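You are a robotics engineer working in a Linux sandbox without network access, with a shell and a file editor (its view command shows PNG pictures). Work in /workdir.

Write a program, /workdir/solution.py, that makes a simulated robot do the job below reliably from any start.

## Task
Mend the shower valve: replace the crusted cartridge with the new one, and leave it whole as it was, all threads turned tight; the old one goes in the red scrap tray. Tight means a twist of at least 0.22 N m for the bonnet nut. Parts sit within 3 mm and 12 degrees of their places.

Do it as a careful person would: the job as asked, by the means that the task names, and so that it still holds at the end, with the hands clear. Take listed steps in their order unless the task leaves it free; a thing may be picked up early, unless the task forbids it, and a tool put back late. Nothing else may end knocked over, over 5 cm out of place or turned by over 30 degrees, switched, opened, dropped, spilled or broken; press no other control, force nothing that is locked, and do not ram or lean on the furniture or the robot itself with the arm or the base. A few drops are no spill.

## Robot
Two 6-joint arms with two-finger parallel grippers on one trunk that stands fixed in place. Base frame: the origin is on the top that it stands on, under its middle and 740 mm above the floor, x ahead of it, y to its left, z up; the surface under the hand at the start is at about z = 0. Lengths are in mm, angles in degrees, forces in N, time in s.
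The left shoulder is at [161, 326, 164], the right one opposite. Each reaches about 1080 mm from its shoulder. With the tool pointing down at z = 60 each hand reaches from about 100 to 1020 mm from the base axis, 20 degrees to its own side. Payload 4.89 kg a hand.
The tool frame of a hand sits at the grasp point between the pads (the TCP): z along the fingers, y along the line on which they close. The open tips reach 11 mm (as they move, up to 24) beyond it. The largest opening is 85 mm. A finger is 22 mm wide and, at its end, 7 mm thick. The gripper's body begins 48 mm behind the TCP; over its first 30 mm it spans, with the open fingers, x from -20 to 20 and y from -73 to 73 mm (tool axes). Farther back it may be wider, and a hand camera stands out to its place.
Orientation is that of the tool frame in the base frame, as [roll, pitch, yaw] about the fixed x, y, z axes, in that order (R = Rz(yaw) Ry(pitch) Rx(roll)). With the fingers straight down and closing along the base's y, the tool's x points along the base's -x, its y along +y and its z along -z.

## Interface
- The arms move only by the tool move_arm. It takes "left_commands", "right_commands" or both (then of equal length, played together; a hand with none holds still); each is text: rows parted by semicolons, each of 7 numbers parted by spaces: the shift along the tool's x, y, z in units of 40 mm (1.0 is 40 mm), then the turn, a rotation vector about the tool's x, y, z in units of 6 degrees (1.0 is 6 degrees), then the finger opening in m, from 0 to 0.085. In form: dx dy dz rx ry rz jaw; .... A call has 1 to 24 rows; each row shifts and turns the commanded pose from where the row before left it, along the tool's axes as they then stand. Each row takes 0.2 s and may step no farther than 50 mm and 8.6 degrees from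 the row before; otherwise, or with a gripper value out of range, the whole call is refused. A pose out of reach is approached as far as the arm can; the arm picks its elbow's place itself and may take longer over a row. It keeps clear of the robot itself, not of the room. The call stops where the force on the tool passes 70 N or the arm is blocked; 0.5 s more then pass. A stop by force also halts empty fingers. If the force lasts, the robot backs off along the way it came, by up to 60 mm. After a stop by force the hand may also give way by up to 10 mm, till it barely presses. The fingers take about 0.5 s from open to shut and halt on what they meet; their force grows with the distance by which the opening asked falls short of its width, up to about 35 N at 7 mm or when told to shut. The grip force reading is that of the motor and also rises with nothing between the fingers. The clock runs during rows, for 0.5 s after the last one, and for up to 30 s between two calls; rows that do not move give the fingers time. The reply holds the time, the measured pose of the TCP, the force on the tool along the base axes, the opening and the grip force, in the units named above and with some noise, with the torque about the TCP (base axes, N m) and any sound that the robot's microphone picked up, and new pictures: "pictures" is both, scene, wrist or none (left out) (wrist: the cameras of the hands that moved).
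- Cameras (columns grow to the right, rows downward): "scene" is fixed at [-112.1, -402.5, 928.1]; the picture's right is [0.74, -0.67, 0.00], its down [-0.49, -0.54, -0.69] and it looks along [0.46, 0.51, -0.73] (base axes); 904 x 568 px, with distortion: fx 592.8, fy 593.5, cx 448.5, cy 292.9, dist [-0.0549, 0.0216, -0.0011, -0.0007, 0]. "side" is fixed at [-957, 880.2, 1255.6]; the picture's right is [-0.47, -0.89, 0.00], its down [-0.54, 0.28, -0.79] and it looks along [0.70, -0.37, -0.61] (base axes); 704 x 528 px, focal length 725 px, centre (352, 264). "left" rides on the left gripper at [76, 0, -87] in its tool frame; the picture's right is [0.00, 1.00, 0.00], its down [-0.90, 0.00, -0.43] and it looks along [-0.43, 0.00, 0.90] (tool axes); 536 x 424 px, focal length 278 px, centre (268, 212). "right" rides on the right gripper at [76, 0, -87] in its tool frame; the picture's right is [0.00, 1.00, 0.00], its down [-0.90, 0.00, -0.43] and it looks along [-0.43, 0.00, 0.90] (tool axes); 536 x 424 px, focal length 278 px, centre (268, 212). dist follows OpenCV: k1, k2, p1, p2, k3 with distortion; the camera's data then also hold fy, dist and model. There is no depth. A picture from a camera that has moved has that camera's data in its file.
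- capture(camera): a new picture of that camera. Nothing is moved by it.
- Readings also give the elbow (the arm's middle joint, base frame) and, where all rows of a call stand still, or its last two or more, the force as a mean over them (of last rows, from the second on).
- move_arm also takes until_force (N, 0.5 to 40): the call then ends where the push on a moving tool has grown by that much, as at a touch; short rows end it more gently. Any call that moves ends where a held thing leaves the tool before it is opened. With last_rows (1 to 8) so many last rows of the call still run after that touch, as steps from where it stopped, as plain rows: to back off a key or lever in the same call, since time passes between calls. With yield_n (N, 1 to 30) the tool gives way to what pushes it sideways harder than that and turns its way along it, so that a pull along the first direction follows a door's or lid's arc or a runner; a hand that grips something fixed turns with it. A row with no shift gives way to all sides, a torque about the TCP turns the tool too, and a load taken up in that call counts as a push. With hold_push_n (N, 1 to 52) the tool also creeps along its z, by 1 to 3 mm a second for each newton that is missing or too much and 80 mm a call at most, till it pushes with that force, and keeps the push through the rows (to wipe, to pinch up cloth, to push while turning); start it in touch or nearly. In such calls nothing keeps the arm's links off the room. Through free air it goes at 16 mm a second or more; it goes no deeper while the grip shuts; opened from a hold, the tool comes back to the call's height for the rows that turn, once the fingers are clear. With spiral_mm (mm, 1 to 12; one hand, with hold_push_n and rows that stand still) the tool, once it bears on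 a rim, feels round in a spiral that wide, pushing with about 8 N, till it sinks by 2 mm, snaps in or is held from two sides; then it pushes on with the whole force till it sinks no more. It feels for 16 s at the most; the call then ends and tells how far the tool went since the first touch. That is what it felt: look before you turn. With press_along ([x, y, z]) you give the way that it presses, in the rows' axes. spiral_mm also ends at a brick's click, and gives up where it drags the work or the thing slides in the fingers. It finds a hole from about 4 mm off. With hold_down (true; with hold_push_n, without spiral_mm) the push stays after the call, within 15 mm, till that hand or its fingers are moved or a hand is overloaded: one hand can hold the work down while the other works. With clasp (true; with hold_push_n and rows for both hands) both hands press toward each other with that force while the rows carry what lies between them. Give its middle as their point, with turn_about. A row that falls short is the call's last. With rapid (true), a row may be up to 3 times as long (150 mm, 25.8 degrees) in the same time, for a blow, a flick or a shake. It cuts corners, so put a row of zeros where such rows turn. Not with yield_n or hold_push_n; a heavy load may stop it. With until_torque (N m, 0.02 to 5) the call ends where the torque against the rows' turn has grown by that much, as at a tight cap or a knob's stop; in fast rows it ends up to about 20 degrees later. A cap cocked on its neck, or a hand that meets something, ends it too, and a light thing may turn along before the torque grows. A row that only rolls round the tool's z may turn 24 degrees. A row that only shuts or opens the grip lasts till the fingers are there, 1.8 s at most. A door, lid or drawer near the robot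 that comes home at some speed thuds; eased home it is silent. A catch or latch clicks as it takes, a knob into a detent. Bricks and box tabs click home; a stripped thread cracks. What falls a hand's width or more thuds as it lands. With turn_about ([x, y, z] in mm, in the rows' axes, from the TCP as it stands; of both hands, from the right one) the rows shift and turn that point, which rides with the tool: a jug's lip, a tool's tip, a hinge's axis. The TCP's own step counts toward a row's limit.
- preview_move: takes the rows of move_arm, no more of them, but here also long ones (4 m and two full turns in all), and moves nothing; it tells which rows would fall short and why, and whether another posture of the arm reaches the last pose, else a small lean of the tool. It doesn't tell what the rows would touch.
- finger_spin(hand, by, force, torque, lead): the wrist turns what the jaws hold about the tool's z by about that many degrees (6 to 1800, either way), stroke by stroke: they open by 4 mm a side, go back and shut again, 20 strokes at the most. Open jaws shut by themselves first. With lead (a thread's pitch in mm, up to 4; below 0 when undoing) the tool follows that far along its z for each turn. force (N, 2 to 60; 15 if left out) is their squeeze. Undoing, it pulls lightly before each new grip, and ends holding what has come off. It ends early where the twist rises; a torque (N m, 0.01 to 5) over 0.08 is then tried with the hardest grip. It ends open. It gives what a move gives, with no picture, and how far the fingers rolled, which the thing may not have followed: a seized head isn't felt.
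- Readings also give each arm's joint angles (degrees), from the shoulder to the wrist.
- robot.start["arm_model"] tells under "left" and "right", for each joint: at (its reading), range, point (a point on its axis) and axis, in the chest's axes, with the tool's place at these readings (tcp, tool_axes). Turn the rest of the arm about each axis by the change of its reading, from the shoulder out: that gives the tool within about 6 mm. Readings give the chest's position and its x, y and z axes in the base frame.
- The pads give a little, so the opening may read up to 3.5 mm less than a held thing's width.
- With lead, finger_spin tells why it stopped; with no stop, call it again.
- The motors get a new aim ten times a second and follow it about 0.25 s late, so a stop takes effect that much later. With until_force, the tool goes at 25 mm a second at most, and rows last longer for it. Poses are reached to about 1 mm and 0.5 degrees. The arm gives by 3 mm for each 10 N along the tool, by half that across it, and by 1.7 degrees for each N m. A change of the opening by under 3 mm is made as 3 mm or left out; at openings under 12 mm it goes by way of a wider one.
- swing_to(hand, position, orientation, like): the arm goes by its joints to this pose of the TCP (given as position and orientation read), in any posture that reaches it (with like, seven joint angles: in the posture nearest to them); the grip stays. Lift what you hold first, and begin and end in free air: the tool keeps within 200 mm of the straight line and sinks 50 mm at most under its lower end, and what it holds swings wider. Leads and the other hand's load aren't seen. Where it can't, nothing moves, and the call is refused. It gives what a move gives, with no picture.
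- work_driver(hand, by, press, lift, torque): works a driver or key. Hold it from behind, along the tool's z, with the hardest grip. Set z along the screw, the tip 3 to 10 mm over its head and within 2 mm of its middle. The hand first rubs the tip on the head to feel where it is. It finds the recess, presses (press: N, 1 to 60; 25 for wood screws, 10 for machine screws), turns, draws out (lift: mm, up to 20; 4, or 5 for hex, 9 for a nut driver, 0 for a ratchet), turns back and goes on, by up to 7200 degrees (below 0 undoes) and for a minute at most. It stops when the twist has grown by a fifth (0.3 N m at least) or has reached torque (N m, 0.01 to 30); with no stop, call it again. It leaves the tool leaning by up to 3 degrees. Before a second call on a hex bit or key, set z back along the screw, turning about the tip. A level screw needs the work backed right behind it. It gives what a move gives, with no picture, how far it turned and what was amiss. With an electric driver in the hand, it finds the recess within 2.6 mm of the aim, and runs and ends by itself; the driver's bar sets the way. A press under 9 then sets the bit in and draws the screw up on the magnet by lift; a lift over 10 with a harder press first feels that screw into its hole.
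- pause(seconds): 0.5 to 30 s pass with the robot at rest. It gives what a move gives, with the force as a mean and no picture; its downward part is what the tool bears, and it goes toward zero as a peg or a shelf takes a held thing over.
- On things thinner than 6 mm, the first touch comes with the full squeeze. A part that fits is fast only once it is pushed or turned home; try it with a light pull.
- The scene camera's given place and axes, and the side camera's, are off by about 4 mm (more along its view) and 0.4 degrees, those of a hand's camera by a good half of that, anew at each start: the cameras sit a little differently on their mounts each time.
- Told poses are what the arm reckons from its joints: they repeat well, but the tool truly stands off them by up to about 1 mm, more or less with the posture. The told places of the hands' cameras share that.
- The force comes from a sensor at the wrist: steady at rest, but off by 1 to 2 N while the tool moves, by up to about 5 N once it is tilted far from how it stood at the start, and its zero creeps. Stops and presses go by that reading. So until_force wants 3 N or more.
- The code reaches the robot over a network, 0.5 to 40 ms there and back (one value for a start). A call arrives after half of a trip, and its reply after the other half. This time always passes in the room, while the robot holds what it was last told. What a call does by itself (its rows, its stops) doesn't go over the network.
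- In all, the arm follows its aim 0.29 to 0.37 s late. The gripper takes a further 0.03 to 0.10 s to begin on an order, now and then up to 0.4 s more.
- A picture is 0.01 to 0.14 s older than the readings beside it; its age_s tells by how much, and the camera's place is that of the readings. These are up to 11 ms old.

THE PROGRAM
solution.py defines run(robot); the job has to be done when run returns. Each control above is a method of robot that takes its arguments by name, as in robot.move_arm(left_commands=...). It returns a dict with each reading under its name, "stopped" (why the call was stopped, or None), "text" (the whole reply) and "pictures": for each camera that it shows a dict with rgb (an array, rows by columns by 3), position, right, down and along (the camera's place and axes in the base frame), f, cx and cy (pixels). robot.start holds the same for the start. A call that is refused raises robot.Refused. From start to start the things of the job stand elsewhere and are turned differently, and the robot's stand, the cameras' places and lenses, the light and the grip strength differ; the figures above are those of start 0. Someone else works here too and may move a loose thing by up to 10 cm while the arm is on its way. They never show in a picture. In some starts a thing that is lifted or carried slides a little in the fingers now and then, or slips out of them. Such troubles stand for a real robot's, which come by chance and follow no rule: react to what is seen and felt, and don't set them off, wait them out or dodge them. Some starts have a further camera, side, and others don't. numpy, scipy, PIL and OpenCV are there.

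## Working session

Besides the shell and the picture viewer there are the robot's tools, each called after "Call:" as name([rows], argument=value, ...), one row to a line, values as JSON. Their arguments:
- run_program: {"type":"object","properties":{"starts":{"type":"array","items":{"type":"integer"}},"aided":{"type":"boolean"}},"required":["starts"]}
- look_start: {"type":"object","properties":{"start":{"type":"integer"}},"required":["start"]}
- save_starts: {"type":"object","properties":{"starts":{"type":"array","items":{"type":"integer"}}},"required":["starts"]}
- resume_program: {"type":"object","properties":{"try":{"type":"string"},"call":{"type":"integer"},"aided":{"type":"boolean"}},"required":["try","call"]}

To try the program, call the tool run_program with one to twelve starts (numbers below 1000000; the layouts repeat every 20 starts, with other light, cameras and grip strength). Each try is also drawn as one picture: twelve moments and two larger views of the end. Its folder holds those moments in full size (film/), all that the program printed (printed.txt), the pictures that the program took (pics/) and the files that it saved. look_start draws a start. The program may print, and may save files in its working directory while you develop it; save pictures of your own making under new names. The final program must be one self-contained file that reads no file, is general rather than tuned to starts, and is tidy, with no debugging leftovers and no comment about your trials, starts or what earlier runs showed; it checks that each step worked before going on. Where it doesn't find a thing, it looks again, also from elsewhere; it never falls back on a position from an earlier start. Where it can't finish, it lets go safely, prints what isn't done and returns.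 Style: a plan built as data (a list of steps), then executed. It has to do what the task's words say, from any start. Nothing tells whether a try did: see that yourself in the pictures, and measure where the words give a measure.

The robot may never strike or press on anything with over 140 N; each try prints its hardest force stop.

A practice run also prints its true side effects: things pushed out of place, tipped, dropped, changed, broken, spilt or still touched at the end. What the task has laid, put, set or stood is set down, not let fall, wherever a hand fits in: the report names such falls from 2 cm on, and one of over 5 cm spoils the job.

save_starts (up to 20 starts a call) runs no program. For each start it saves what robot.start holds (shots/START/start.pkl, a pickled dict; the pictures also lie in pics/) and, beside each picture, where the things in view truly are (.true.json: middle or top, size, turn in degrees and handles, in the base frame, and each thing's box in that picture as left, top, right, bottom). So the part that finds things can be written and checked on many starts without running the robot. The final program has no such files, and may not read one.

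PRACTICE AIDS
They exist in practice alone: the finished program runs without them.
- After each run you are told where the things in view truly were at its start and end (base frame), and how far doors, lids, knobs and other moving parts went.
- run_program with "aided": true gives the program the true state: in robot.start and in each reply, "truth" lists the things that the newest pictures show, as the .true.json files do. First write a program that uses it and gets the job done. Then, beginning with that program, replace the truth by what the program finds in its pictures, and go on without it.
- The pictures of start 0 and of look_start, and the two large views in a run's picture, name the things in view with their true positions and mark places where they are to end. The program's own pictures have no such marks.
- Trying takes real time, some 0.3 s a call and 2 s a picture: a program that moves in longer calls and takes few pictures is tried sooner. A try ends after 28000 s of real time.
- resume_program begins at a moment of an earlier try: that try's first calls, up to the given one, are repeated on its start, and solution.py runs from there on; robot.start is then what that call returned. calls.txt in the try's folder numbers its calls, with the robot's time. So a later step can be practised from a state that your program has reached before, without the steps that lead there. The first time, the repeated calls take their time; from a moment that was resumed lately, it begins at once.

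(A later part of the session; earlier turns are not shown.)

```bash
cd /workdir; sed -n 1,430p dev/p3_job.py
```

```text
# ---------------------------------------------------------------------------------------------
# The parts: how they rest, how they are gripped and where they belong
# ---------------------------------------------------------------------------------------------

@dataclass(frozen=True)
class Part:
    width: float            # of its round body
    height: float
    grip: float             # the TCP above its foot when it stands
    seat: float             # its foot above the bench when it is home on the valve
    proud: float            # how much higher it sits before it is pressed or screwed home
    keyed: bool
    pressed_with: float     # the opening with which the finger tips meet its top


PARTS = {
    'handle': Part(36, 32.4, 28, 97.5, 0, True, 0),
    'sleeve': Part(60, 44.3, 30, 50, 1, False, 32),
    'nut': Part(54, 32.3, 25, 55, 5, False, 32),
    'old cartridge': Part(35, 82.4, 56, 36, 0, True, 0),
    'new cartridge': Part(35, 82.4, 56, 36, 0, True, 0),
}
PITCH = 1.5                 # of the nut's thread
TWIST = 0.45                # N m that the nut is tightened to; 0.22 are asked for
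TRAY_FLOOR = 4.0
MOST_LEAN = 63.0


def bulk(name, T):
    """Convex solids that enclose the thing."""
    if name == 'valve':
        return [block(T, -85, 85, -120, 120, 0, 12), block(T, -85, 85, -11, 11, 0, 38),
                block(T, -11, 11, -115, 115, 0, 38), drum(T, 60, 0, 50), drum(T, 22, 0, 66)]
    if name == 'tray':
        rims = [(73, 80, -65, 65), (-80, -73, -65, 65), (-80, 80, 58, 65), (-80, 80, -65, -58)]
        return [block(T, -80, 80, -65, 65, 0, TRAY_FLOOR - 3)] + [block(T, *rim, 0, 30) for rim in rims]
    if name == 'leaflet':
        return [block(T, 0, 193, -210, 210, 0, 265, [(-0.87, 0, 0.49, 0)])]
    if name == 'handle':
        return [drum(T, 18, 0, 33), block(T, -74, 0, -8, 8, 19, 29)]
    if name.endswith('cartridge'):
        return [drum(T, 18, 0, 46), drum(T, 10.5, 0, 62), drum(T, 4.5, 0, 83)]
    return [drum(T, PARTS[name].width / 2, 0, PARTS[name].height)]


def rolled(x=0.0, y=0.0, z=0.0):
    """A turn about x, y and z, the last one first."""
    return twist(turn=(x, 0, 0)) @ twist(turn=(0, y, 0)) @ frame(yaw=z)


def rests(name):
    """The ways in which the thing can rest on the bench, the upright one first."""
    tipped = {'handle': [rolled(90, 0, 10), rolled(-90, 0, -10), rolled(180)],
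              'sleeve': [rolled(0, 90), rolled(180)], 'nut': [rolled(0, 90), rolled(180)],
              'old cartridge': [rolled(0, 90, 135)], 'new cartridge': [rolled(0, 90, 135)]}
    return [SHAPES[name].resting(turn) for turn in [np.eye(4)] + tipped.get(name, [])]


def leanings(name):
    """Ways in which the part can lean on something else."""
    turns = [rolled(0, tilt, 135) for tilt in (25, 50, 70, 110, 135, 155)[:4 if name.endswith('cartridge') else None]]
    if name == 'handle':
        turns = [rolled(roll, pitch) for roll, pitch in itertools.product(range(0, 360, 45), (-25, 5, 35))]
    return [SHAPES[name].resting(turn) for turn in turns]


def headings(name, rest, step):
    """The rest at every yaw at which it looks different."""
    if name in ('sleeve', 'nut') and abs(rest[2, 2]) > 0.99:
        return [rest]
    return [frame(yaw=yaw) @ rest for yaw in range(0, 180 if name in ('valve', 'tray') else 360, step)]


def stages(name):
    """Poses in which the part can be left on its way back to upright, each with a cost."""
    turns = [(0, rolled()), (40, rolled(0, 90)), (80, rolled(0, 180))]
    if name == 'handle':        # tilted by 30 degrees, it settles upright by itself
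        turns = [(0, rolled()), (10, rolled(30)), (10, rolled(-30)), (50, rolled(90, 0, 10)), (50, rolled(-90, 0, -10)),
                 (90, rolled(180))]
    return [(cost, SHAPES[name].resting(turn)) for cost, turn in turns[:2 if name.endswith('cartridge') else None]]


def alike(name, pose):
    """Poses of a tipped part that are as good as the given one for gripping it."""
    if name == 'handle':
        return pose[None]
    level = np.degrees(np.arctan2(pose[2, 1], pose[2, 0]))
    poses = np.array([pose @ frame(yaw=level + a) for a in range(0, 360, 15)])
    return poses[abs(poses[:, 2, 1]) < 0.14]


@functools.cache
def grasps(name, upright):
    """Tool poses in the part's frame, each with the width between the pads and a cost."""
    part = PARTS[name]
    if upright:
        turns = (0, 15, -15, 30, -30, 180, 165, -165, 150, -150) if part.keyed else range(0, 360, 15)
        return [(frame(0, 0, part.grip, a) @ DOWN, part.width, part.keyed * abs(a) / 30) for a in turns]
    backs = (0, 6, 12, 17)
    pinches = [(frame(0, 0, min(part.height / 2, 26)), part.width, range(-180, 1, 15), backs)]
    if name == 'handle':        # the head across, by its foot or endwise; the lever either way
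        pinches = [(frame(0, 0, 16), 36, range(0, 360, 15), backs), (frame(0, 0, 3.5, 90), 36, (135, -135), (15,)),
                   (frame(0, 0, 16) @ rolled(90), 32, range(0, 360, 15), backs)]
        pinches += [(frame(x, 0, 24) @ rolled(roll), width, (-25, 0, 25, 155, 180, 205), backs)
                    for x in (-34, -48, -62) for roll, width in ((0, 13), (90, 8))]
    found = []
    for centre, width, swings, backs in pinches:
        balls = hand_balls(opening_for(width))
        for swing, flip, back in itertools.product(swings, (0, 180), backs):
            grasp = centre @ rolled(0, swing, flip) @ DOWN @ frame(z=-back)
            if min((distance_to(shape, apply(grasp, balls[:, :3])) - balls[:, 3]).min() for shape in bulk(name, np.eye(4))) > -3:
                found.append((grasp, width, back / 3 + abs(centre[0, 3]) / 15))
    return found


def middle_of(name, pose):
    return apply(pose, [SHAPES[name].middle])[0]


def off_line(points, a, b):
    """How far the points are from the stretch between a and b."""
    share = (((points - a) * (b - a)).sum(-1) / (((b - a) ** 2).sum(-1) + 1)).clip(0, 1)
    return norm(a + share[..., None] * (b - a) - points, axis=-1)


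def varied(poses, merits):
    """The feasible poses, best first; after each, those at the same place rank lower."""
    poses, merits = np.array(poses), np.array(merits)
    while merits.max() > -np.inf:
        k = merits.argmax()
        yield poses[k]
        merits[norm(poses[:, :3, 3] - poses[k, :3, 3], axis=1) < 15] -= 2
        merits[k] = -np.inf


def opening_for(width):
    return min(OPEN, width + 17)


# ---------------------------------------------------------------------------------------------
# Looking
# ---------------------------------------------------------------------------------------------

TOURS = [[(250, 150, 0), (400, 150, 0), (260, -80, 0), (350, 400, -90)],
         [(350, 150, -90), (330, -80, -90), (300, -250, -45), (250, 0, -170), (300, 200, 90), (380, 560, 45),
          (560, 420, 0), (560, -200, 0)]]
TOUR_HEIGHT = 380.0
CELL = 8.0
BENCH_X, BENCH_Y = (-160, 800), (-800, 880)
SURE, CLEAR, LIKELY = 0.8, 0.73, 0.6       # likenesses


class Watcher:
    """Moves a hand camera about and keeps track of where the things are."""

    def __init__(self, robot):
        self.robot = robot
        self.arm, self.idle = Arm(robot, 'left'), Arm(robot, 'right')
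        self.room = Room([self.arm, self.idle])
        self.room.solids['stands'] = [drum(twist(arm.foot), 80, 0, 20) for arm in self.room.arms]
        self.places = {}                    # name -> the pose in which it was seen last
        self.fallen = set()                 # parts that left the fingers and have not been taken up since
        self.strays = []                    # places of the small things that lay about at first
        self.bench = None                   # for each cell: 1 bare bench, 0 something else, -1 not seen

    def note(self, name, pose):
        self.places[name] = pose
        self.room.solids[name] = bulk(name, pose)

    def solids(self, *but):
        return [shape for name, shapes in self.room.solids.items() if name not in but for shape in shapes]

    def travel(self, goal, load=None, onward=()):
        """Takes the hand to the goal through free air. False if there is no way there, or on to the further poses."""
        arm = self.arm
        for legs in itertools.islice(self.room.routes(arm, goal, arm.jaw or arm.width, load), 8):
            path = [T for leg in legs for T in leg + leg[-1:]]
            if arm.allowed(path) and (not onward or arm.allowed(path + list(onward))):
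                self.follow(path)
                return True
        return False

    def follow(self, path):
        """Goes along the path; where the arm is blocked, goes back the way it came."""
        arm, trail = self.arm, np.array([self.arm.aim, *path])
        try:
            arm.play(path)
        except Blocked:
            reached = norm(apply(trail, 100 * np.eye(3)) - apply(arm.pose, 100 * np.eye(3)), axis=(1, 2)).argmin()
            arm.play(between(arm.aim, trail[max(reached - 1, 0)]) + list(trail[:reached][::-1]))
            raise
        arm.trust_reading()

    def change_arms(self):
        """Folds the working arm away, high up, and goes on with the other one."""
        arm = self.arm
        if not self.travel(frame(*arm.foot[:2], 680, 45 * arm.hand) @ frame(190, 134 * arm.hand) @ DOWN):
            raise Trouble('the %s arm cannot be folded away' % arm.side)
        self.arm, self.idle = self.idle, arm

    def look(self):
        arm = self.arm
        arm.rest(1, pictures='wrist')
        balls = np.vstack([MAST, self.idle.body(), arm.posture(arm.pose[None])[0][0]])
        return View(arm, arm.reply['pictures'][arm.side], balls)

    def tour(self, viewpoints):
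        """Views from high above; they also tell where the bench is bare."""
        self.arm.jaw, views = OPEN, []
        for x, y, yaw in viewpoints:
            goal = frame(x, -self.arm.hand * y, TOUR_HEIGHT, -self.arm.hand * yaw) @ DOWN
            if self.room.clearance(self.arm, [goal])[0] > 0 and self.travel(goal):
                views.append(self.look())
        if not views:
            raise OutOfReach('no view of the bench')
        return views

    def close_views(self, point, count=2):
        """Views of the point from different sides."""
        arm, views = self.arm, []
        arm.jaw = OPEN
        ways = sorted(itertools.product(range(-180, 180, 30), (0, 40, 90, 140), (0, 70, 160)),
                      key=lambda way: abs(wrap(way[0] - yaw_of(arm.aim))) / 3 + way[1] + way[2])
        goals = np.array([frame(*point, yaw) @ frame(ahead, 0, up) @ DOWN for yaw, ahead, up in ways])
        misses = 0
        for goal in goals[self.room.clearance(arm, goals) > 3]:
            if all(abs(wrap(yaw_of(goal) - yaw_of(view.tool))) > 80 for view in views):
                if self.travel(goal):
                    views.append(self.look())
                else:
                    misses += 1
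            if len(views) == count or misses == 4:
                break
        return views

    def map_bench(self, views, missing=None):
        """Notes the bare bench and the walls that may stand by it; gives the places of unknown small things."""
        cells = grid(*BENCH_X, *BENCH_Y, CELL, 15)
        green, count = np.zeros(len(cells)), np.zeros(len(cells))
        for view in views:
            rows, columns = view.pixels(view.project(cells))
            seen = (view.open[rows, columns] > 0) & unblocked(cells, view.eye, self.solids(missing), -14)
            green += seen * view.maps[GREEN][rows, columns]
            count += seen
        seen = np.where(count > 0, green > 0.5 * count, -1).reshape(len(np.unique(cells[:, 0])), -1)
        self.bench = seen if self.bench is None else np.where(seen < 0, self.bench, seen)
        rows, columns = (np.flatnonzero((self.bench == 1).sum(axis) > 12) for axis in (1, 0))
        if not len(rows) or not len(columns):
            return []
        back, side = BENCH_X[0] + CELL * rows[-1] + 30, BENCH_Y[0] + CELL * columns[0] - 120
        self.room.walls = [solid(np.eye(4), [face]) for face in ((-1, 0, 0, -back), (0, 1, 0, side))]
        inner = np.full_like(seen, -1)
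        within = np.s_[rows[0] + 2:rows[-1] - 1, columns[0] + 2:columns[-1] - 1]
        inner[within] = seen[within]
        _, _, sizes, centres = cv2.connectedComponentsWithStats((inner == 0).astype(np.uint8))
        bare, other = (cv2.blur((inner == value).astype(np.float32), (19, 19)) for value in (1, 0))
        return [np.array([BENCH_X[0] + CELL * i, BENCH_Y[0] + CELL * j, 0]) for (j, i), area in zip(centres, sizes[:, 4])
                if 4 <= area <= 200 and bare[int(i), int(j)] > max(0.2, 1.3 * other[int(i), int(j)] - area / 361)]

    def survey(self):
        """Finds the valve, the tray and the leaflet, and sees whether the valve is put together."""
        views, found = [], {}
        for viewpoints in TOURS:
            views += self.tour(viewpoints)
            self.map_bench(views)
            found = {name: self.find_large(name, views) for name in ('valve', 'tray', 'leaflet')}
            if min(score for score, _ in found.values()) > 0.45:
                break
        for name, (score, pose) in found.items():
            if score > 0.4:
                self.note(name, frame(*pose[:2, 3], 0, yaw_of(pose)))
        if not {'valve', 'tray'} <= set(self.places):
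            raise Trouble('the valve or the tray is not to be seen')
        valve = self.places['valve']
        for name in ('old cartridge', 'nut', 'sleeve', 'handle'):
            self.note(name, raised(valve, PARTS[name].seat))
        self.room.solids['handle'] += bulk('handle', self.places['handle'] @ frame(yaw=180))
        close = self.calibrate(views)
        turns = [self.places['valve'] @ frame(yaw=yaw) for yaw in (0, 180)]
        valve = max(turns, key=lambda T: self.refit('handle', raised(T, PARTS['handle'].seat), close)[0])
        self.note('valve', valve)
        for name in ('old cartridge', 'nut', 'sleeve', 'handle'):
            self.note(name, raised(valve, PARTS[name].seat))
        self.strays = self.map_bench(views)
        return True

    def find_large(self, name, views):
        step = 20 if name == 'leaflet' else 10
        poses = headings(name, rests(name)[0], 10)
        if name == 'leaflet':
            poses = [pose for pose in poses if abs(yaw_of(pose)) <= 60]
        return best(search(SHAPES[name], poses, grid(100, 760, -400, 640, step), views))

    def calibrate(self, views=()):
        """Measures the valve and the camera's mount from views all round the valve."""
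        valve = self.places['valve']
        close = self.close_views(raised(valve, 175)[:3, 3], 4)
        if len(close) < 2:
            raise OutOfReach('the valve cannot be seen from close by')
        blockers = self.solids('valve') + bulk('valve', valve)[1:3]
        valve = fit(SHAPES['valve'], valve, close + list(views), (8, 8, 0.03, 0.03, 0.03, 4), valve, blockers,
                    (14, 10, 6, 4, 2.5, 1.5, 1.5), calibrate=True)
        if likeness(SHAPES['valve'], valve, close, blockers) < 0.55:
            raise Trouble('the valve does not look as it should')
        self.note('valve', frame(*valve[:2, 3], 0, yaw_of(valve)))
        return close

    def refit(self, name, pose, views, spread=(5, 5, 3, 3, 3, 5)):
        blockers = self.solids(name)
        pose = fit(SHAPES[name], pose, views, spread, twist(middle_of(name, pose)), blockers)
        return likeness(SHAPES[name], pose, views, blockers), pose

    def supports(self, centre, reach):
        """For each height at which a thing could rest near the centre: the places, and the colour there."""
        cells = grid(centre[0] - reach, centre[0] + reach, centre[1] - reach, centre[1] + reach, 4)
        (tray, *_), (board, _, _, plate, _) = self.room.solids['tray'], self.room.solids['valve']
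        tray, board, plate = ((cells @ normals.T - offsets)[:, abs(normals[:, 2]) < 0.5].max(1) for normals, offsets in (tray, board, plate))
        levels = [(0, (tray > 0) & (board > -10), GREEN), (TRAY_FLOOR, tray < 0, RED),
                  (12, (board < 10) & (plate > 0), ANY), (50, plate < 10, ANY)]
        return [(cells[there] + (0, 0, height), ground) for height, there, ground in levels if there.any()]

    def vacant(self, name, pose):
        """Whether a part could be at the pose: not within other things, unless nested on the valve."""
        if name not in PARTS or self.on_valve(pose):
            return True
        points = apply(pose, SHAPES[name].faces[::8, :3])
        depth = np.min([points[:, 2]] + [distance_to(shape, points) for shape in self.solids(name, 'strays')], 0)
        return (depth < -4).mean() < 0.2 and all(norm(middle_of(other, self.places[other]) - middle_of(name, pose)) > 15
                                                 for other in self.loose(name))

    def loose(self, *but):
        """The names of the parts that are off the valve."""
        return [name for name in PARTS if name in self.places and name not in but and not self.on_valve(self.places[name])]

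    def on_valve(self, pose):
        return norm(pose[:2, 3] - self.places['valve'][:2, 3]) < 12 and tilt_of(pose) < 25 and pose[2, 3] > 25

    def fits(self, name, centre, views):
        """Lists of likenesses and poses of the thing near the centre, for the likeliest kinds of pose first."""
        shape, blockers, valve = SHAPES[name], self.solids(name), self.places['valve']
        if name in self.places:
            yield [self.refit(name, self.places[name], views)]
        if name not in PARTS:
            places = grid(centre[0] - 130, centre[0] + 130, centre[1] - 130, centre[1] + 130, 6)
            yield search(shape, headings(name, np.eye(4), 12), places, views, blockers, 5)
            return
        if norm(valve[:2, 3] - centre[:2]) < 130:
            axis = np.array([(*valve[:2, 3], z) for z in np.arange(PARTS[name].seat, 122, 2.5)])
            yield search(shape, headings(name, np.eye(4), 10), axis, views, blockers, 4)
        levels = self.supports(centre, 132)
        for (places, ground), rest in itertools.product(levels, rests(name)):
            fits = search(shape, headings(name, rest, 12), places, views, blockers, 5, ground=ground)
            yield fits + [self.refit(name, pose, views, (5, 5, 8, 12, 12, 8)) for score, pose in fits if 0.4 < score < SURE]
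        for (places, ground), rest in itertools.product(levels, leanings(name)):
            near = np.min([distance_to(thing, places + (0, 0, 20)) for thing in blockers], 0) < 40
            yield search(shape, headings(name, rest, 20), places[near], views, blockers, 3, 10, ground)

    def recognise(self, name, centre, views):
        """The likeness and the pose of the thing near the centre."""
        found = []
        for fits in self.fits(name, centre, views):
            found += [(score - 0.03 * self.awry(name, pose), pose) for score, pose in fits if self.vacant(name, pose)]
            score, pose = best(found)
            if score > SURE or (score > CLEAR and self.expected(name, pose)):
                break
        return best(found)

    def expected(self, name, pose):
        return name in self.places and name not in self.fallen and norm(pose[:3, 3] - self.places[name][:3, 3]) < 12

    @staticmethod
    def awry(name, pose):
        """Whether the pose is none of those in which the thing rests by itself."""
        return min(abs(tilt_of(pose) - tilt_of(rest)) for rest in rests(name)) > 4

    def settled(self, name, pose, views):
        """The pose with what is known added: on the valve's axis, at its seat, or flat on the bench."""
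        valve, part = self.places['valve'], PARTS.get(name)
        if part and tilt_of(pose) > 6:
            return pose
        if name == 'new cartridge':
            pose = max((pose @ frame(yaw=yaw) for yaw in (0, 90, 180, 270)),
                       key=lambda T: key_shows(T, views, self.solids(name)))
        is_round = part and not part.keyed
        yaw = yaw_of(self.places[name] if is_round else pose)
        if part and norm(pose[:2, 3] - valve[:2, 3]) < 2.5:
            if abs(pose[2, 3] - part.seat) > 2.5:
                return frame(*valve[:2, 3], pose[2, 3], yaw)
            return frame(*valve[:2, 3], part.seat, yaw_of(valve) if name.endswith('cartridge') else yaw)
        if not part or abs(pose[2, 3]) < 2.8:
            return self.refit(name, frame(*pose[:2, 3], 0, yaw), views, (3, 3, 0.01, 0.01, 0.01, 0.01 if is_round else 3))[1]
        return pose

    def guesses(self, name):
        """Places worth a close look, the likeliest first."""
        last = self.places[name][:3, 3] if name in self.places else self.places['valve'][:3, 3]
        if name in self.places:
            yield last
        for viewpoints in TOURS:
            views = self.tour(viewpoints)
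            if name in PARTS:
                yield from sorted(self.map_bench(views, name), key=lambda place: norm(place - last))[:6]
            else:
                yield self.find_large(name, views)[1][:3, 3]
        if name in PARTS:
            yield from (self.places[thing][:3, 3] for thing in ('valve', 'tray'))

    def locate(self, name):
        """Looks for the thing, from close by and if need be all over the bench, and gives its pose."""
        size, doubtful = np.ptp(SHAPES[name].corners, axis=0), []
        for guess in self.guesses(name):
            for _ in range(2):
                views = self.close_views((*guess[:2], max(guess[2] + size[2] + 45, size[0], 110)),
                                         3 if name == 'new cartridge' else 2)
                score, pose = self.recognise(name, guess, views) if views else (0.0, None)
                if score < 0.55:
                    break
                if norm(pose[:2, 3] - guess[:2]) < 50:
                    if score > (LIKELY if self.expected(name, pose) or name not in PARTS else CLEAR):
                        self.note(name, self.settled(name, pose, views))
                        if name in self.fallen:
                            self.review_neighbours(name, views)
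                        return self.places[name]
                    doubtful.append((score, self.settled(name, pose, views)))
                    break
                guess = pose[:3, 3]
        score, pose = best(doubtful)
        if score < LIKELY + 0.06:
```

```bash
cd /workdir; sed -n 430,891p dev/p3_job.py
```

```text
        if score < LIKELY + 0.06:
            raise OutOfReach('the %s is not to be seen' % name)
        self.note(name, pose)
        return pose

    def review_neighbours(self, name, views):
        """Notes anew the parts that a falling one may have struck."""
        for other in self.loose(name):
            place = self.places[other][:3, 3]
            if norm(place - self.places[name][:3, 3]) < 130:
                score, pose = self.recognise(other, place, views)
                if score > CLEAR:
                    self.note(other, self.settled(other, pose, views))

    def confirm(self, name, view, within):
        """Makes sure that the thing is still where it was seen."""
        score, pose = self.refit(name, self.places[name], [view], (2, 2, 0.05, 0.05, 0.05, 2))
        if score < 0.5 or norm(middle_of(name, pose) - middle_of(name, self.places[name])) > within:
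            raise Trouble('the %s is no longer where it was' % name)


# ---------------------------------------------------------------------------------------------
# Handling
# ---------------------------------------------------------------------------------------------

STANDOFF = 70.0
DRAG = 45.0
NUDGES = [(0, 0), (0, 0), (1.2, 0), (-2.4, 0), (1.2, 3), (0, -6), (0, 3)]     # along the tool's x, and about its z


class Handler(Watcher):
    """Takes parts up and sets them down. Goals are lists of (cost, pose of the part)."""

    def __init__(self, robot):
        super().__init__(robot)
        self.held = None                    # the name of the part in the fingers
        self.hold = np.eye(4)               # its pose in the tool frame
        self.slid = False
        self.hemmed_in = set()              # parts round which an arm has found no room for its fingers

    def in_tray(self, name, pose):
        x, y, z = apply(inv(self.places['tray']), [middle_of(name, pose)])[0]
        return abs(x) < 70 and abs(y) < 55 and z < TRAY_FLOOR + PARTS[name].height / 2 + 5

    def under_plate(self, name, pose):
        return distance_to(drum(self.places['valve'], 59, 0, 46), apply(pose, SHAPES[name].corners)).min() < -1.5

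    def free_spots(self, name, count):
        """Places on bare bench with room round them, each with a cost."""
        cells = grid(*BENCH_X, *BENCH_Y, CELL)
        bare = cv2.distanceTransform((self.bench == 1).astype(np.uint8), cv2.DIST_L2, 3).ravel() * CELL
        cells, bare, valve = cells[bare > 40], bare[bare > 40], self.places['valve'][:3, 3]
        apart = np.min([distance_to(shape, cells + (0, 0, 8)) for shape in self.solids(name)], 0)
        reach = np.min([norm(cells - foot, axis=1) for foot in (self.arm.foot, self.idle.foot, (0, 0, 0))], 0)
        costs = (norm(cells - valve, axis=1) + 4 * (95 - np.minimum(apart, bare + 20)).clip(0)
                 + 2 * (280 - reach).clip(0) + 1000 * (apart < 55)) / 25
        for other in self.loose(name) + ['tray']:       # nothing should have to be carried over another part
            place = middle_of(other, self.places[other]) * (1, 1, 0)
            costs += (90 - np.minimum(off_line(place, valve, cells), off_line(cells, valve, place))).clip(0) / 12
        for _ in range(count):
            k = costs.argmin()
            yield costs[k], cells[k]
            costs = np.where(norm(cells - cells[k], axis=1) < 80, np.inf, costs)

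    def parking(self, name, pose):
        """Goals on the bench: upright if it can be, else so that the next grip can turn the part further up."""
        spots = [(cost + abs(yaw) / 25, frame(*cell, yaw_of(self.places['valve']) + yaw))
                 for cost, cell in self.free_spots(name, 5 if tilt_of(pose) < 8 else 9) for yaw in range(-180, 180, 30)]
        goals = []
        for price, stage in stages(name):
            if price == 0 or tilt_of(stage) < tilt_of(pose) + 25:
                poses, spare = np.array([spot for _, spot in spots]) @ stage, np.full(len(spots), 10.0 * (price < 20))
                better = [goal for goal in goals if tilt_of(goal[1]) < tilt_of(stage) - 25]
                for grasp, width, _ in grasps(name, False) if price >= 20 else ():
                    if lean_of(stage @ grasp) <= MOST_LEAN and self.merits(name, better, grasp, width).max() > -price - 20:
                        spare = np.maximum(spare, self.room_for_hand(name, poses, grasp, width))
                idle = price > 0 and tilt_of(stage) > tilt_of(pose) - 25
                goals += [(price + cost + 100 * (room < 6) + 60 * idle, goal) for (cost, _), goal, room in zip(spots, poses, spare)]
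        return goals

    def room_for_hand(self, name, poses, grasp, width):
        """Spare room for the hand that takes or leaves the part at each of the poses."""
        tools, spare = poses @ grasp, np.full(len(poses), -1000.0)
        usable = np.flatnonzero(lean_of(tools) <= MOST_LEAN)
        if len(usable):
            tools, first = tools[usable], poses[usable[0]]
            ignore = [name]
            if self.on_valve(first):
                ignore += ['valve'] + [other for other in PARTS if other in self.places and self.on_valve(self.places[other])]
            spare[usable] = np.min([self.room.clearance(self.arm, tools @ frame(z=-back), opening, ignore=ignore)
                                    for back, opening in ((0, width), (0, opening_for(width)), (STANDOFF, OPEN))], 0)
        return spare

    def merits(self, name, goals, grasp, width, cap=20.0):
        costs, poses = (np.array(column) for column in zip(*goals))
        spare = np.minimum(self.room_for_hand(name, poses, grasp, width), cap)
        return np.where(spare > 0, spare / 2 - costs - (lean_of(poses @ grasp) / 20) ** 2, -np.inf)

    def choose_grasps(self, name, pose, goals, upright=True):
        """Poses of the part with grasps and widths, best first, with which it can be taken and left at a goal."""
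        poses, options = pose[None] if upright else alike(name, pose), []
        for grasp, width, cost in grasps(name, upright):
            spare = np.minimum(self.room_for_hand(name, poses, grasp, width), 20)
            merit = self.merits(name, goals, grasp, width, spare.max()).max() if spare.max() > 0 else -np.inf
            for start, room in zip(poses, spare):
                if room > 0 and merit > -np.inf:
                    turn = abs(wrap(yaw_of(start @ grasp) - yaw_of(self.arm.aim)))
                    price = cost + (lean_of(start @ grasp) / 20) ** 2 + turn / 200 + (spare.max() - room) / 2
                    options.append((price - merit, start, grasp, width))
        return [option[1:] for option in sorted(options, key=lambda option: option[0])]

    def reach_round(self, name, choices):
        """Brings the open fingers round the part, with the first of the choices to which there is a way."""
        arm = self.arm
        for pose, grasp, width in choices[:6]:
            arm.jaw, within = opening_for(width), 3 if tilt_of(pose) < 8 else 6
            if self.travel(pose @ grasp @ frame(z=-STANDOFF), onward=[pose @ grasp]):
                self.confirm(name, self.look(), within)
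                if arm.line(pose @ grasp, 5, until_force=8):
                    raise Trouble('the fingers touched something on their way to the %s' % name)
                self.confirm(name, self.look(), within)
                return pose, width
        raise OutOfReach('no way to the %s' % name)

    def take(self, name, choices):
        arm = self.arm
        pose, width = self.reach_round(name, choices)
        arm.shut(width)
        if abs(arm.width - width) > 5:
            raise Trouble('the fingers missed the %s' % name)
        hold = inv(arm.pose) @ pose
        if tilt_of(pose) < 1:
            hold[1, 3] = 0
        if name == 'nut' and self.on_valve(pose):
            self.unscrew(pose[2, 3])
        self.held, self.hold, self.slid = name, hold, False
        self.fallen.discard(name)
        self.hemmed_in.discard(name)
        del self.room.solids[name]
        self.lift()

    def drag(self, name, pose):
        """Presses on the part with the shut finger tips and draws it towards the open."""
        arm, shape, middle = self.arm, SHAPES[name], middle_of(name, pose)
        points, things = apply(pose, shape.faces[:, :3]), self.solids(name) + self.room.walls
        upper = (shape.faces[:, 3:6] @ pose[2, :3] > 0.85) & shape.shown(shape.faces[:, :3], 1e4 * pose[2, :3])
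        tops = points[upper][::1 + upper.sum() // 20]
        tools = np.array([frame(*top + (0, 0, tip_depth(0)), yaw) @ DOWN for top in tops for yaw in range(0, 360, 30)])
        _, spot = next(self.free_spots(name, 1))

        def crowding(shift):
            swept = np.vstack([points[::20] + share * shift for share in (0.3, 0.6, 1)])
            return sum(np.exp(-distance_to(thing, swept) / 12).mean() for thing in things) + norm(middle + shift - spot) / 4000

        for shift in sorted((DRAG * frame(yaw=a)[:3, 0] for a in range(0, 360, 20)), key=crowding)[:4 * upper.any()]:
            spare = np.min([self.room.clearance(arm, twist(step) @ tools, 0, ignore=[name])
                            for step in (0 * shift, shift / 2, shift)], 0)
            costs = norm(tools[:, :2, 3] - (middle - 0.1 * shift)[:2], axis=1) - 2 * np.minimum(spare, 8)
            for tool in [tools[k] for k in np.argsort(costs) if spare[k] > 0][:3]:
                arm.grip(0)
                if self.travel(raised(tool, 40), onward=[tool, twist(shift) @ tool]):
                    if arm.line(frame(*tool[:2, 3], points[:, 2].min() + tip_depth(0) + 5, yaw_of(tool)) @ DOWN, 5, until_force=7):
                        arm.line(raised(arm.aim, -3))
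                        arm.line(twist(shift) @ arm.aim, 5, until_force=20)
                    self.fallen.add(name)
                    self.note(name, twist(arm.aim[:3, 3] - tool[:3, 3]) @ raised(pose, tool[2, 3] - arm.aim[2, 3]))
                    arm.line(raised(arm.aim, STANDOFF))
                    return
        raise OutOfReach('no way to the %s' % name)

    def unscrew(self, foot):
        """Turns the gripped nut, stroke by stroke, until a light pull lifts it."""
        arm, part = self.arm, PARTS['nut']
        start, rise, top = arm.aim, 0.0, max(0, part.seat + part.proud - foot)
        ignore = ['valve', 'nut', 'old cartridge', 'new cartridge']
        ends = []
        for way in (1, -1):
            spare = self.room.clearance(arm, [start @ frame(yaw=way * a) for a in range(5, 80, 5)], 70, ignore=ignore)
            ends.append(start @ frame(yaw=way * 5 * np.cumprod(spare > 0).sum()))
        sweep, turned_by = wrap(yaw_of(ends[1]) - yaw_of(ends[0])), 0
        while sweep > 25 and turned_by < 2200:
            stroke = wrap(yaw_of(ends[1]) - yaw_of(arm.aim))
            turned_by += stroke
            rise = min(top, turned_by * PITCH / 360)
            arm.line(raised(ends[1], rise + 2))
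            if not arm.line(raised(arm.aim, 6), 1, until_force=7):
                return
            arm.line(raised(ends[1], rise))
            arm.grip(part.width + 13)
            arm.line(raised(ends[0], rise))
            arm.trust_reading()
            arm.line(raised(ends[0], rise))
            arm.shut(part.width)
        raise Trouble('the nut does not come off')

    def gauge(self):
        """Sees how the part sits in the fingers."""
        name, view = self.held, self.look()
        shape, pose = SHAPES[name], view.tool @ self.hold
        if self.arm.width < 4:
            raise Trouble('the %s has left the fingers' % name)
        kept, (score, seen) = held_pose(shape, pose, view)
        if max(kept, score) < LIKELY:
            self.slid = True
        elif score > kept + 0.05 and (norm(middle_of(name, seen) - middle_of(name, pose)) > 3.5
                                    or tilt_of(inv(pose) @ seen) > 4):
            self.hold, self.slid = inv(view.tool) @ seen, True
        return view

    def headroom(self, name, pose):
        """How far the part has to rise from the pose to be well above everything."""
        points = apply(pose, SHAPES[name].corners)
        rise = max(0.0, 22 - points[:, 2].min())
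        while min(distance_to(shape, points + (0, 0, rise)).min() for shape in self.solids(name)) < 16:
            rise += 2
        return rise

    def lift(self):
        arm = self.arm
        for _ in range(4):
            rise = self.headroom(self.held, arm.aim @ self.hold)
            if rise < 3:
                return
            if arm.line(raised(arm.aim, rise), 5, until_force=20):
                raise Trouble('the %s is stuck' % self.held)
            self.gauge()
        raise Trouble('the %s keeps sliding' % self.held)

    def set_down(self, goals):
        """Carries the held part to the best of the goals, lowers it until it rests there and lets go."""
        arm, name = self.arm, self.held
        merits = self.merits(name, goals, inv(self.hold), arm.width)
        load = apply(self.hold, SHAPES[name].corners[::7])
        for goal in itertools.islice(varied([goal for _, goal in goals], merits), 6):
            over = raised(goal, self.headroom(name, goal))
            if self.on_valve(goal) and self.slid:
                raise Trouble('the %s has slid in the fingers' % name)
            if self.travel(over @ inv(self.hold), load, [raised(goal, -6) @ inv(self.hold)]):
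                break
        else:
            raise OutOfReach('no way to set the %s down' % name)
        view = self.gauge()
        if self.in_tray(name, goal):
            self.room.solids[name] = bulk(name, arm.pose @ self.hold)
            try:
                self.confirm('tray', view, 8)
            finally:
                del self.room.solids[name]
        arm.line(over @ inv(self.hold))
        if self.on_valve(goal):
            self.feel_home(goal)
        else:
            self.lower(goal[2, 3] - 6, 5)
            self.gauge()
            if (arm.pose @ self.hold)[2, 3] > goal[2, 3] + 8:
                self.room.solids['obstacle %d' % len(self.room.solids)] = [drum(twist(goal[:3, 3] * (1, 1, 0)), 30, 0, 20)]
                raise Trouble('something is in the way of the %s' % name)
        self.note(name, goal)
        self.release()

    def lower(self, height, force):
        arm = self.arm
        return arm.line(raised(arm.aim, height - (arm.aim @ self.hold)[2, 3]), 5, until_force=force)

    def feel_home(self, goal):
        """Lowers the part onto the valve; where it catches, gives way to the push and feels round."""
        arm, free = self.arm, self.arm.force
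        for shift, turn in NUDGES:
            if self.slid:
                raise Trouble('the %s has slid in the fingers' % self.held)
            self.lower(goal[2, 3] - 5, 10)
            if (arm.pose @ self.hold)[2, 3] < goal[2, 3] + 3:
                return
            self.gauge()
            arm.line(twist((arm.force - free) * (0.15, 0.15, 0) + (0, 0, 1.2)) @ arm.aim @ frame(shift, 0, 0, turn))
        raise Trouble('the %s does not go onto its seat' % self.held)

    def release(self):
        arm = self.arm
        if arm.jaw == 0:
            arm.grip(opening_for(arm.width))
        self.held = None
        back, up = arm.aim @ frame(z=-STANDOFF), raised(arm.aim, STANDOFF)
        arm.line(back if self.room.clearance(arm, [back], arm.jaw, ignore=PARTS)[0] > -4 else up, 10)

    def let_go(self):
        """After a mishap: sets down whatever is in the fingers and draws the hand back."""
        arm, name = self.arm, self.held
        arm.rest(5)
        if name and arm.width >= 4:
            try:
                self.gauge()
                self.lift()
                return self.set_down(self.parking(name, arm.pose @ self.hold))
            except Trouble:
                arm.rest(5)
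        if name:
            if arm.width >= 4:
                balls = arm.balls(arm.aim[None], hand_balls(arm.width))[0]
                arm.line(raised(arm.aim, min(-1, 2 - (balls[:, 2] - balls[:, 3]).min())), 5, until_force=5)
            x, y, z = (arm.pose @ self.hold)[:3, 3]
            self.fallen.add(name)
            self.note(name, frame(x, y, max(z, 0) * self.on_valve(frame(x, y, z)), yaw_of(arm.pose @ self.hold)))
        self.release()


# ---------------------------------------------------------------------------------------------
# The job. Each step looks first, does the next thing that is needed, and tells whether it is done.
# ---------------------------------------------------------------------------------------------

class Job(Handler):

    def get_ready(self):
        for arm in (self.arm, self.idle):
            arm.line(raised(arm.aim, max(0, TOUR_HEIGHT - arm.aim[2, 3])))
        self.arm, self.idle = self.room.arms[::-1]
        self.change_arms()
        return True

    def find(self, name):
        """Finds the part among the things that lie about; the others are kept clear of from then on."""
        place = self.locate(name)[:3, 3]
        self.room.solids['strays'] = [drum(twist(stray), 28, 0, 35) for stray in self.strays if norm(stray - place) > 110]
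        return True

    def move(self, name, pose, goals=()):
        """Takes the part to one of the goals; where that cannot be done at once, to a better place on the bench."""
        if goals and all(self.merits(name, goals, grasp, width).max() == -np.inf for grasp, width, _ in grasps(name, True)):
            raise OutOfReach('the place for the %s is out of reach' % name)
        stands = tilt_of(pose) < (25 if self.on_valve(pose) else 8)
        choices = self.choose_grasps(name, pose, goals) if goals and tilt_of(pose) < 8 else []
        if not choices:
            goals = self.parking(name, pose)
            choices = (stands and self.choose_grasps(name, pose, goals)) or self.choose_grasps(name, pose, goals, False)
        if not self.on_valve(pose) and (not choices or self.under_plate(name, pose)):
            choices = []
            if name in self.hemmed_in:
                self.hemmed_in.remove(name)
                self.drag(name, pose)
                return False
            self.hemmed_in.add(name)
        self.take(name, choices)
        self.set_down(goals)
        return False

    def take_off(self, name):
        pose = self.locate(name)
        return (tilt_of(pose) < 5 and pose[2, 3] < 2) or self.move(name, pose)

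    def scrap(self, name):
        tray, pose = self.locate('tray'), self.locate(name)
        if self.in_tray(name, pose):
            if name not in self.fallen:
                return True
            self.fallen.discard(name)
        return self.move(name, pose, [(np.hypot(x, y) / 8, tray @ frame(x, y, TRAY_FLOOR, yaw))
                                      for x in (-40, -20, 0, 20, 40) for y in (-25, 0, 25) for yaw in range(0, 360, 30)])

    def put_on(self, name):
        part, pose = PARTS[name], self.locate(name)
        seat = raised(self.places['valve'], part.seat + part.proud)
        if not self.on_valve(pose):
            return self.move(name, pose, [(abs(yaw) / 10, seat @ frame(yaw=yaw))
                                          for yaw in ([0] if part.keyed else range(-180, 180, 30))])
        askew = tilt_of(pose) > 6 or (part.keyed and abs(yaw_of(inv(seat) @ pose)) > 9)
        if askew or pose[2, 3] > seat[2, 3] + 3 or name in self.fallen:
            return self.move(name, pose)
        if name == 'nut':
            self.tighten(pose)
        return abs(self.press(name, pose) - part.seat) < 2.5 or self.move(name, self.locate(name))

    def tighten(self, pose):
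        arm = self.arm
        self.reach_round('nut', self.choose_grasps('nut', pose, [(0, pose)]))
        for _ in range(8):
            reply = arm.read(self.robot.finger_spin(hand=arm.side, by=1800, force=20, lead=PITCH, torque=TWIST))
            arm.aim, arm.jaw = arm.pose.copy(), opening_for(PARTS['nut'].width)
            height = max(arm.aim[2, 3], PARTS['nut'].seat + PARTS['nut'].grip)
            arm.line(frame(*pose[:2, 3], height, yaw_of(arm.aim)) @ DOWN)
            if 'rose to the torque' in (reply['stopped'] or '') and self.resists_twist():
                return self.release()
        raise Trouble('the nut does not come tight')

    def resists_twist(self):
        """Grips the nut anew and turns it on, slowly: whether it holds the full twist."""
        arm = self.arm
        arm.shut(PARTS['nut'].width)
        tight = arm.play([arm.aim @ frame(yaw=0.25 * k) for k in range(1, 25)], until_torque=TWIST)
        arm.grip(opening_for(arm.width))
        return tight

    def press(self, name, pose):
        """Presses on the part's top with the finger tips, and gives the height of its foot as felt."""
        arm, part = self.arm, PARTS[name]
        reach = part.height + tip_depth(part.pressed_with)
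        for start, grasp, _ in self.choose_grasps(name, pose, [(0, pose)])[:4]:
            over = raised(start @ grasp, reach - part.grip + 35)
            arm.jaw = part.pressed_with
            if self.travel(over):
                arm.line(raised(over, -27))
                arm.line(raised(over, -55), 5, until_force=32)
                foot = arm.pose[2, 3] - reach
                arm.line(over)
                return foot
        raise OutOfReach('no way to press on the %s' % name)

    def withdraw(self):
        arm = self.arm
        arm.jaw = OPEN
        return any(self.travel(raised(arm.aim, height - arm.aim[2, 3])) for height in (TOUR_HEIGHT, 300, 250))


PLAN = [
    ('clear the idle arm away', Job.get_ready),
    ('find the valve and the scrap tray', Job.survey),
    ('find the new cartridge', Job.find, 'new cartridge'),
    ('take the handle off', Job.take_off, 'handle'),
    ('take the sleeve off', Job.take_off, 'sleeve'),
    ('unscrew the bonnet nut', Job.take_off, 'nut'),
    ('put the crusted cartridge in the scrap tray', Job.scrap, 'old cartridge'),
    ('put the new cartridge in', Job.put_on, 'new cartridge'),
    ('screw the bonnet nut on tight', Job.put_on, 'nut'),
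    ('put the sleeve back', Job.put_on, 'sleeve'),
    ('put the handle back', Job.put_on, 'handle'),
    ('take the hands clear', Job.withdraw),
]
PASSES, ARM_CHANGES = 24, 8     # at the most, for one step


def recover(job, trouble):
    try:
        job.let_go()
        if isinstance(trouble, OutOfReach) and 'valve' in job.places:
            job.change_arms()
            job.calibrate()
    except (Trouble, job.robot.Refused) as further:
        print('  and then:', further)


def carry_out(job, action, *what):
    changes = 0
    for _ in range(PASSES):
        try:
            if action(job, *what):
                return True
        except (Trouble, job.robot.Refused) as trouble:
            print('  trouble:', trouble)
            changes += isinstance(trouble, OutOfReach)
            recover(job, trouble)
            if changes == ARM_CHANGES:
                break
    return False


def run(robot):
    job = Job(robot)
    for number, (label, *step) in enumerate(PLAN):
        print(label)
        if not carry_out(job, *step):
            print('NOT DONE:', '; '.join(label for label, *_ in PLAN[number:-1]))
            return
    print('the valve is mended')
```

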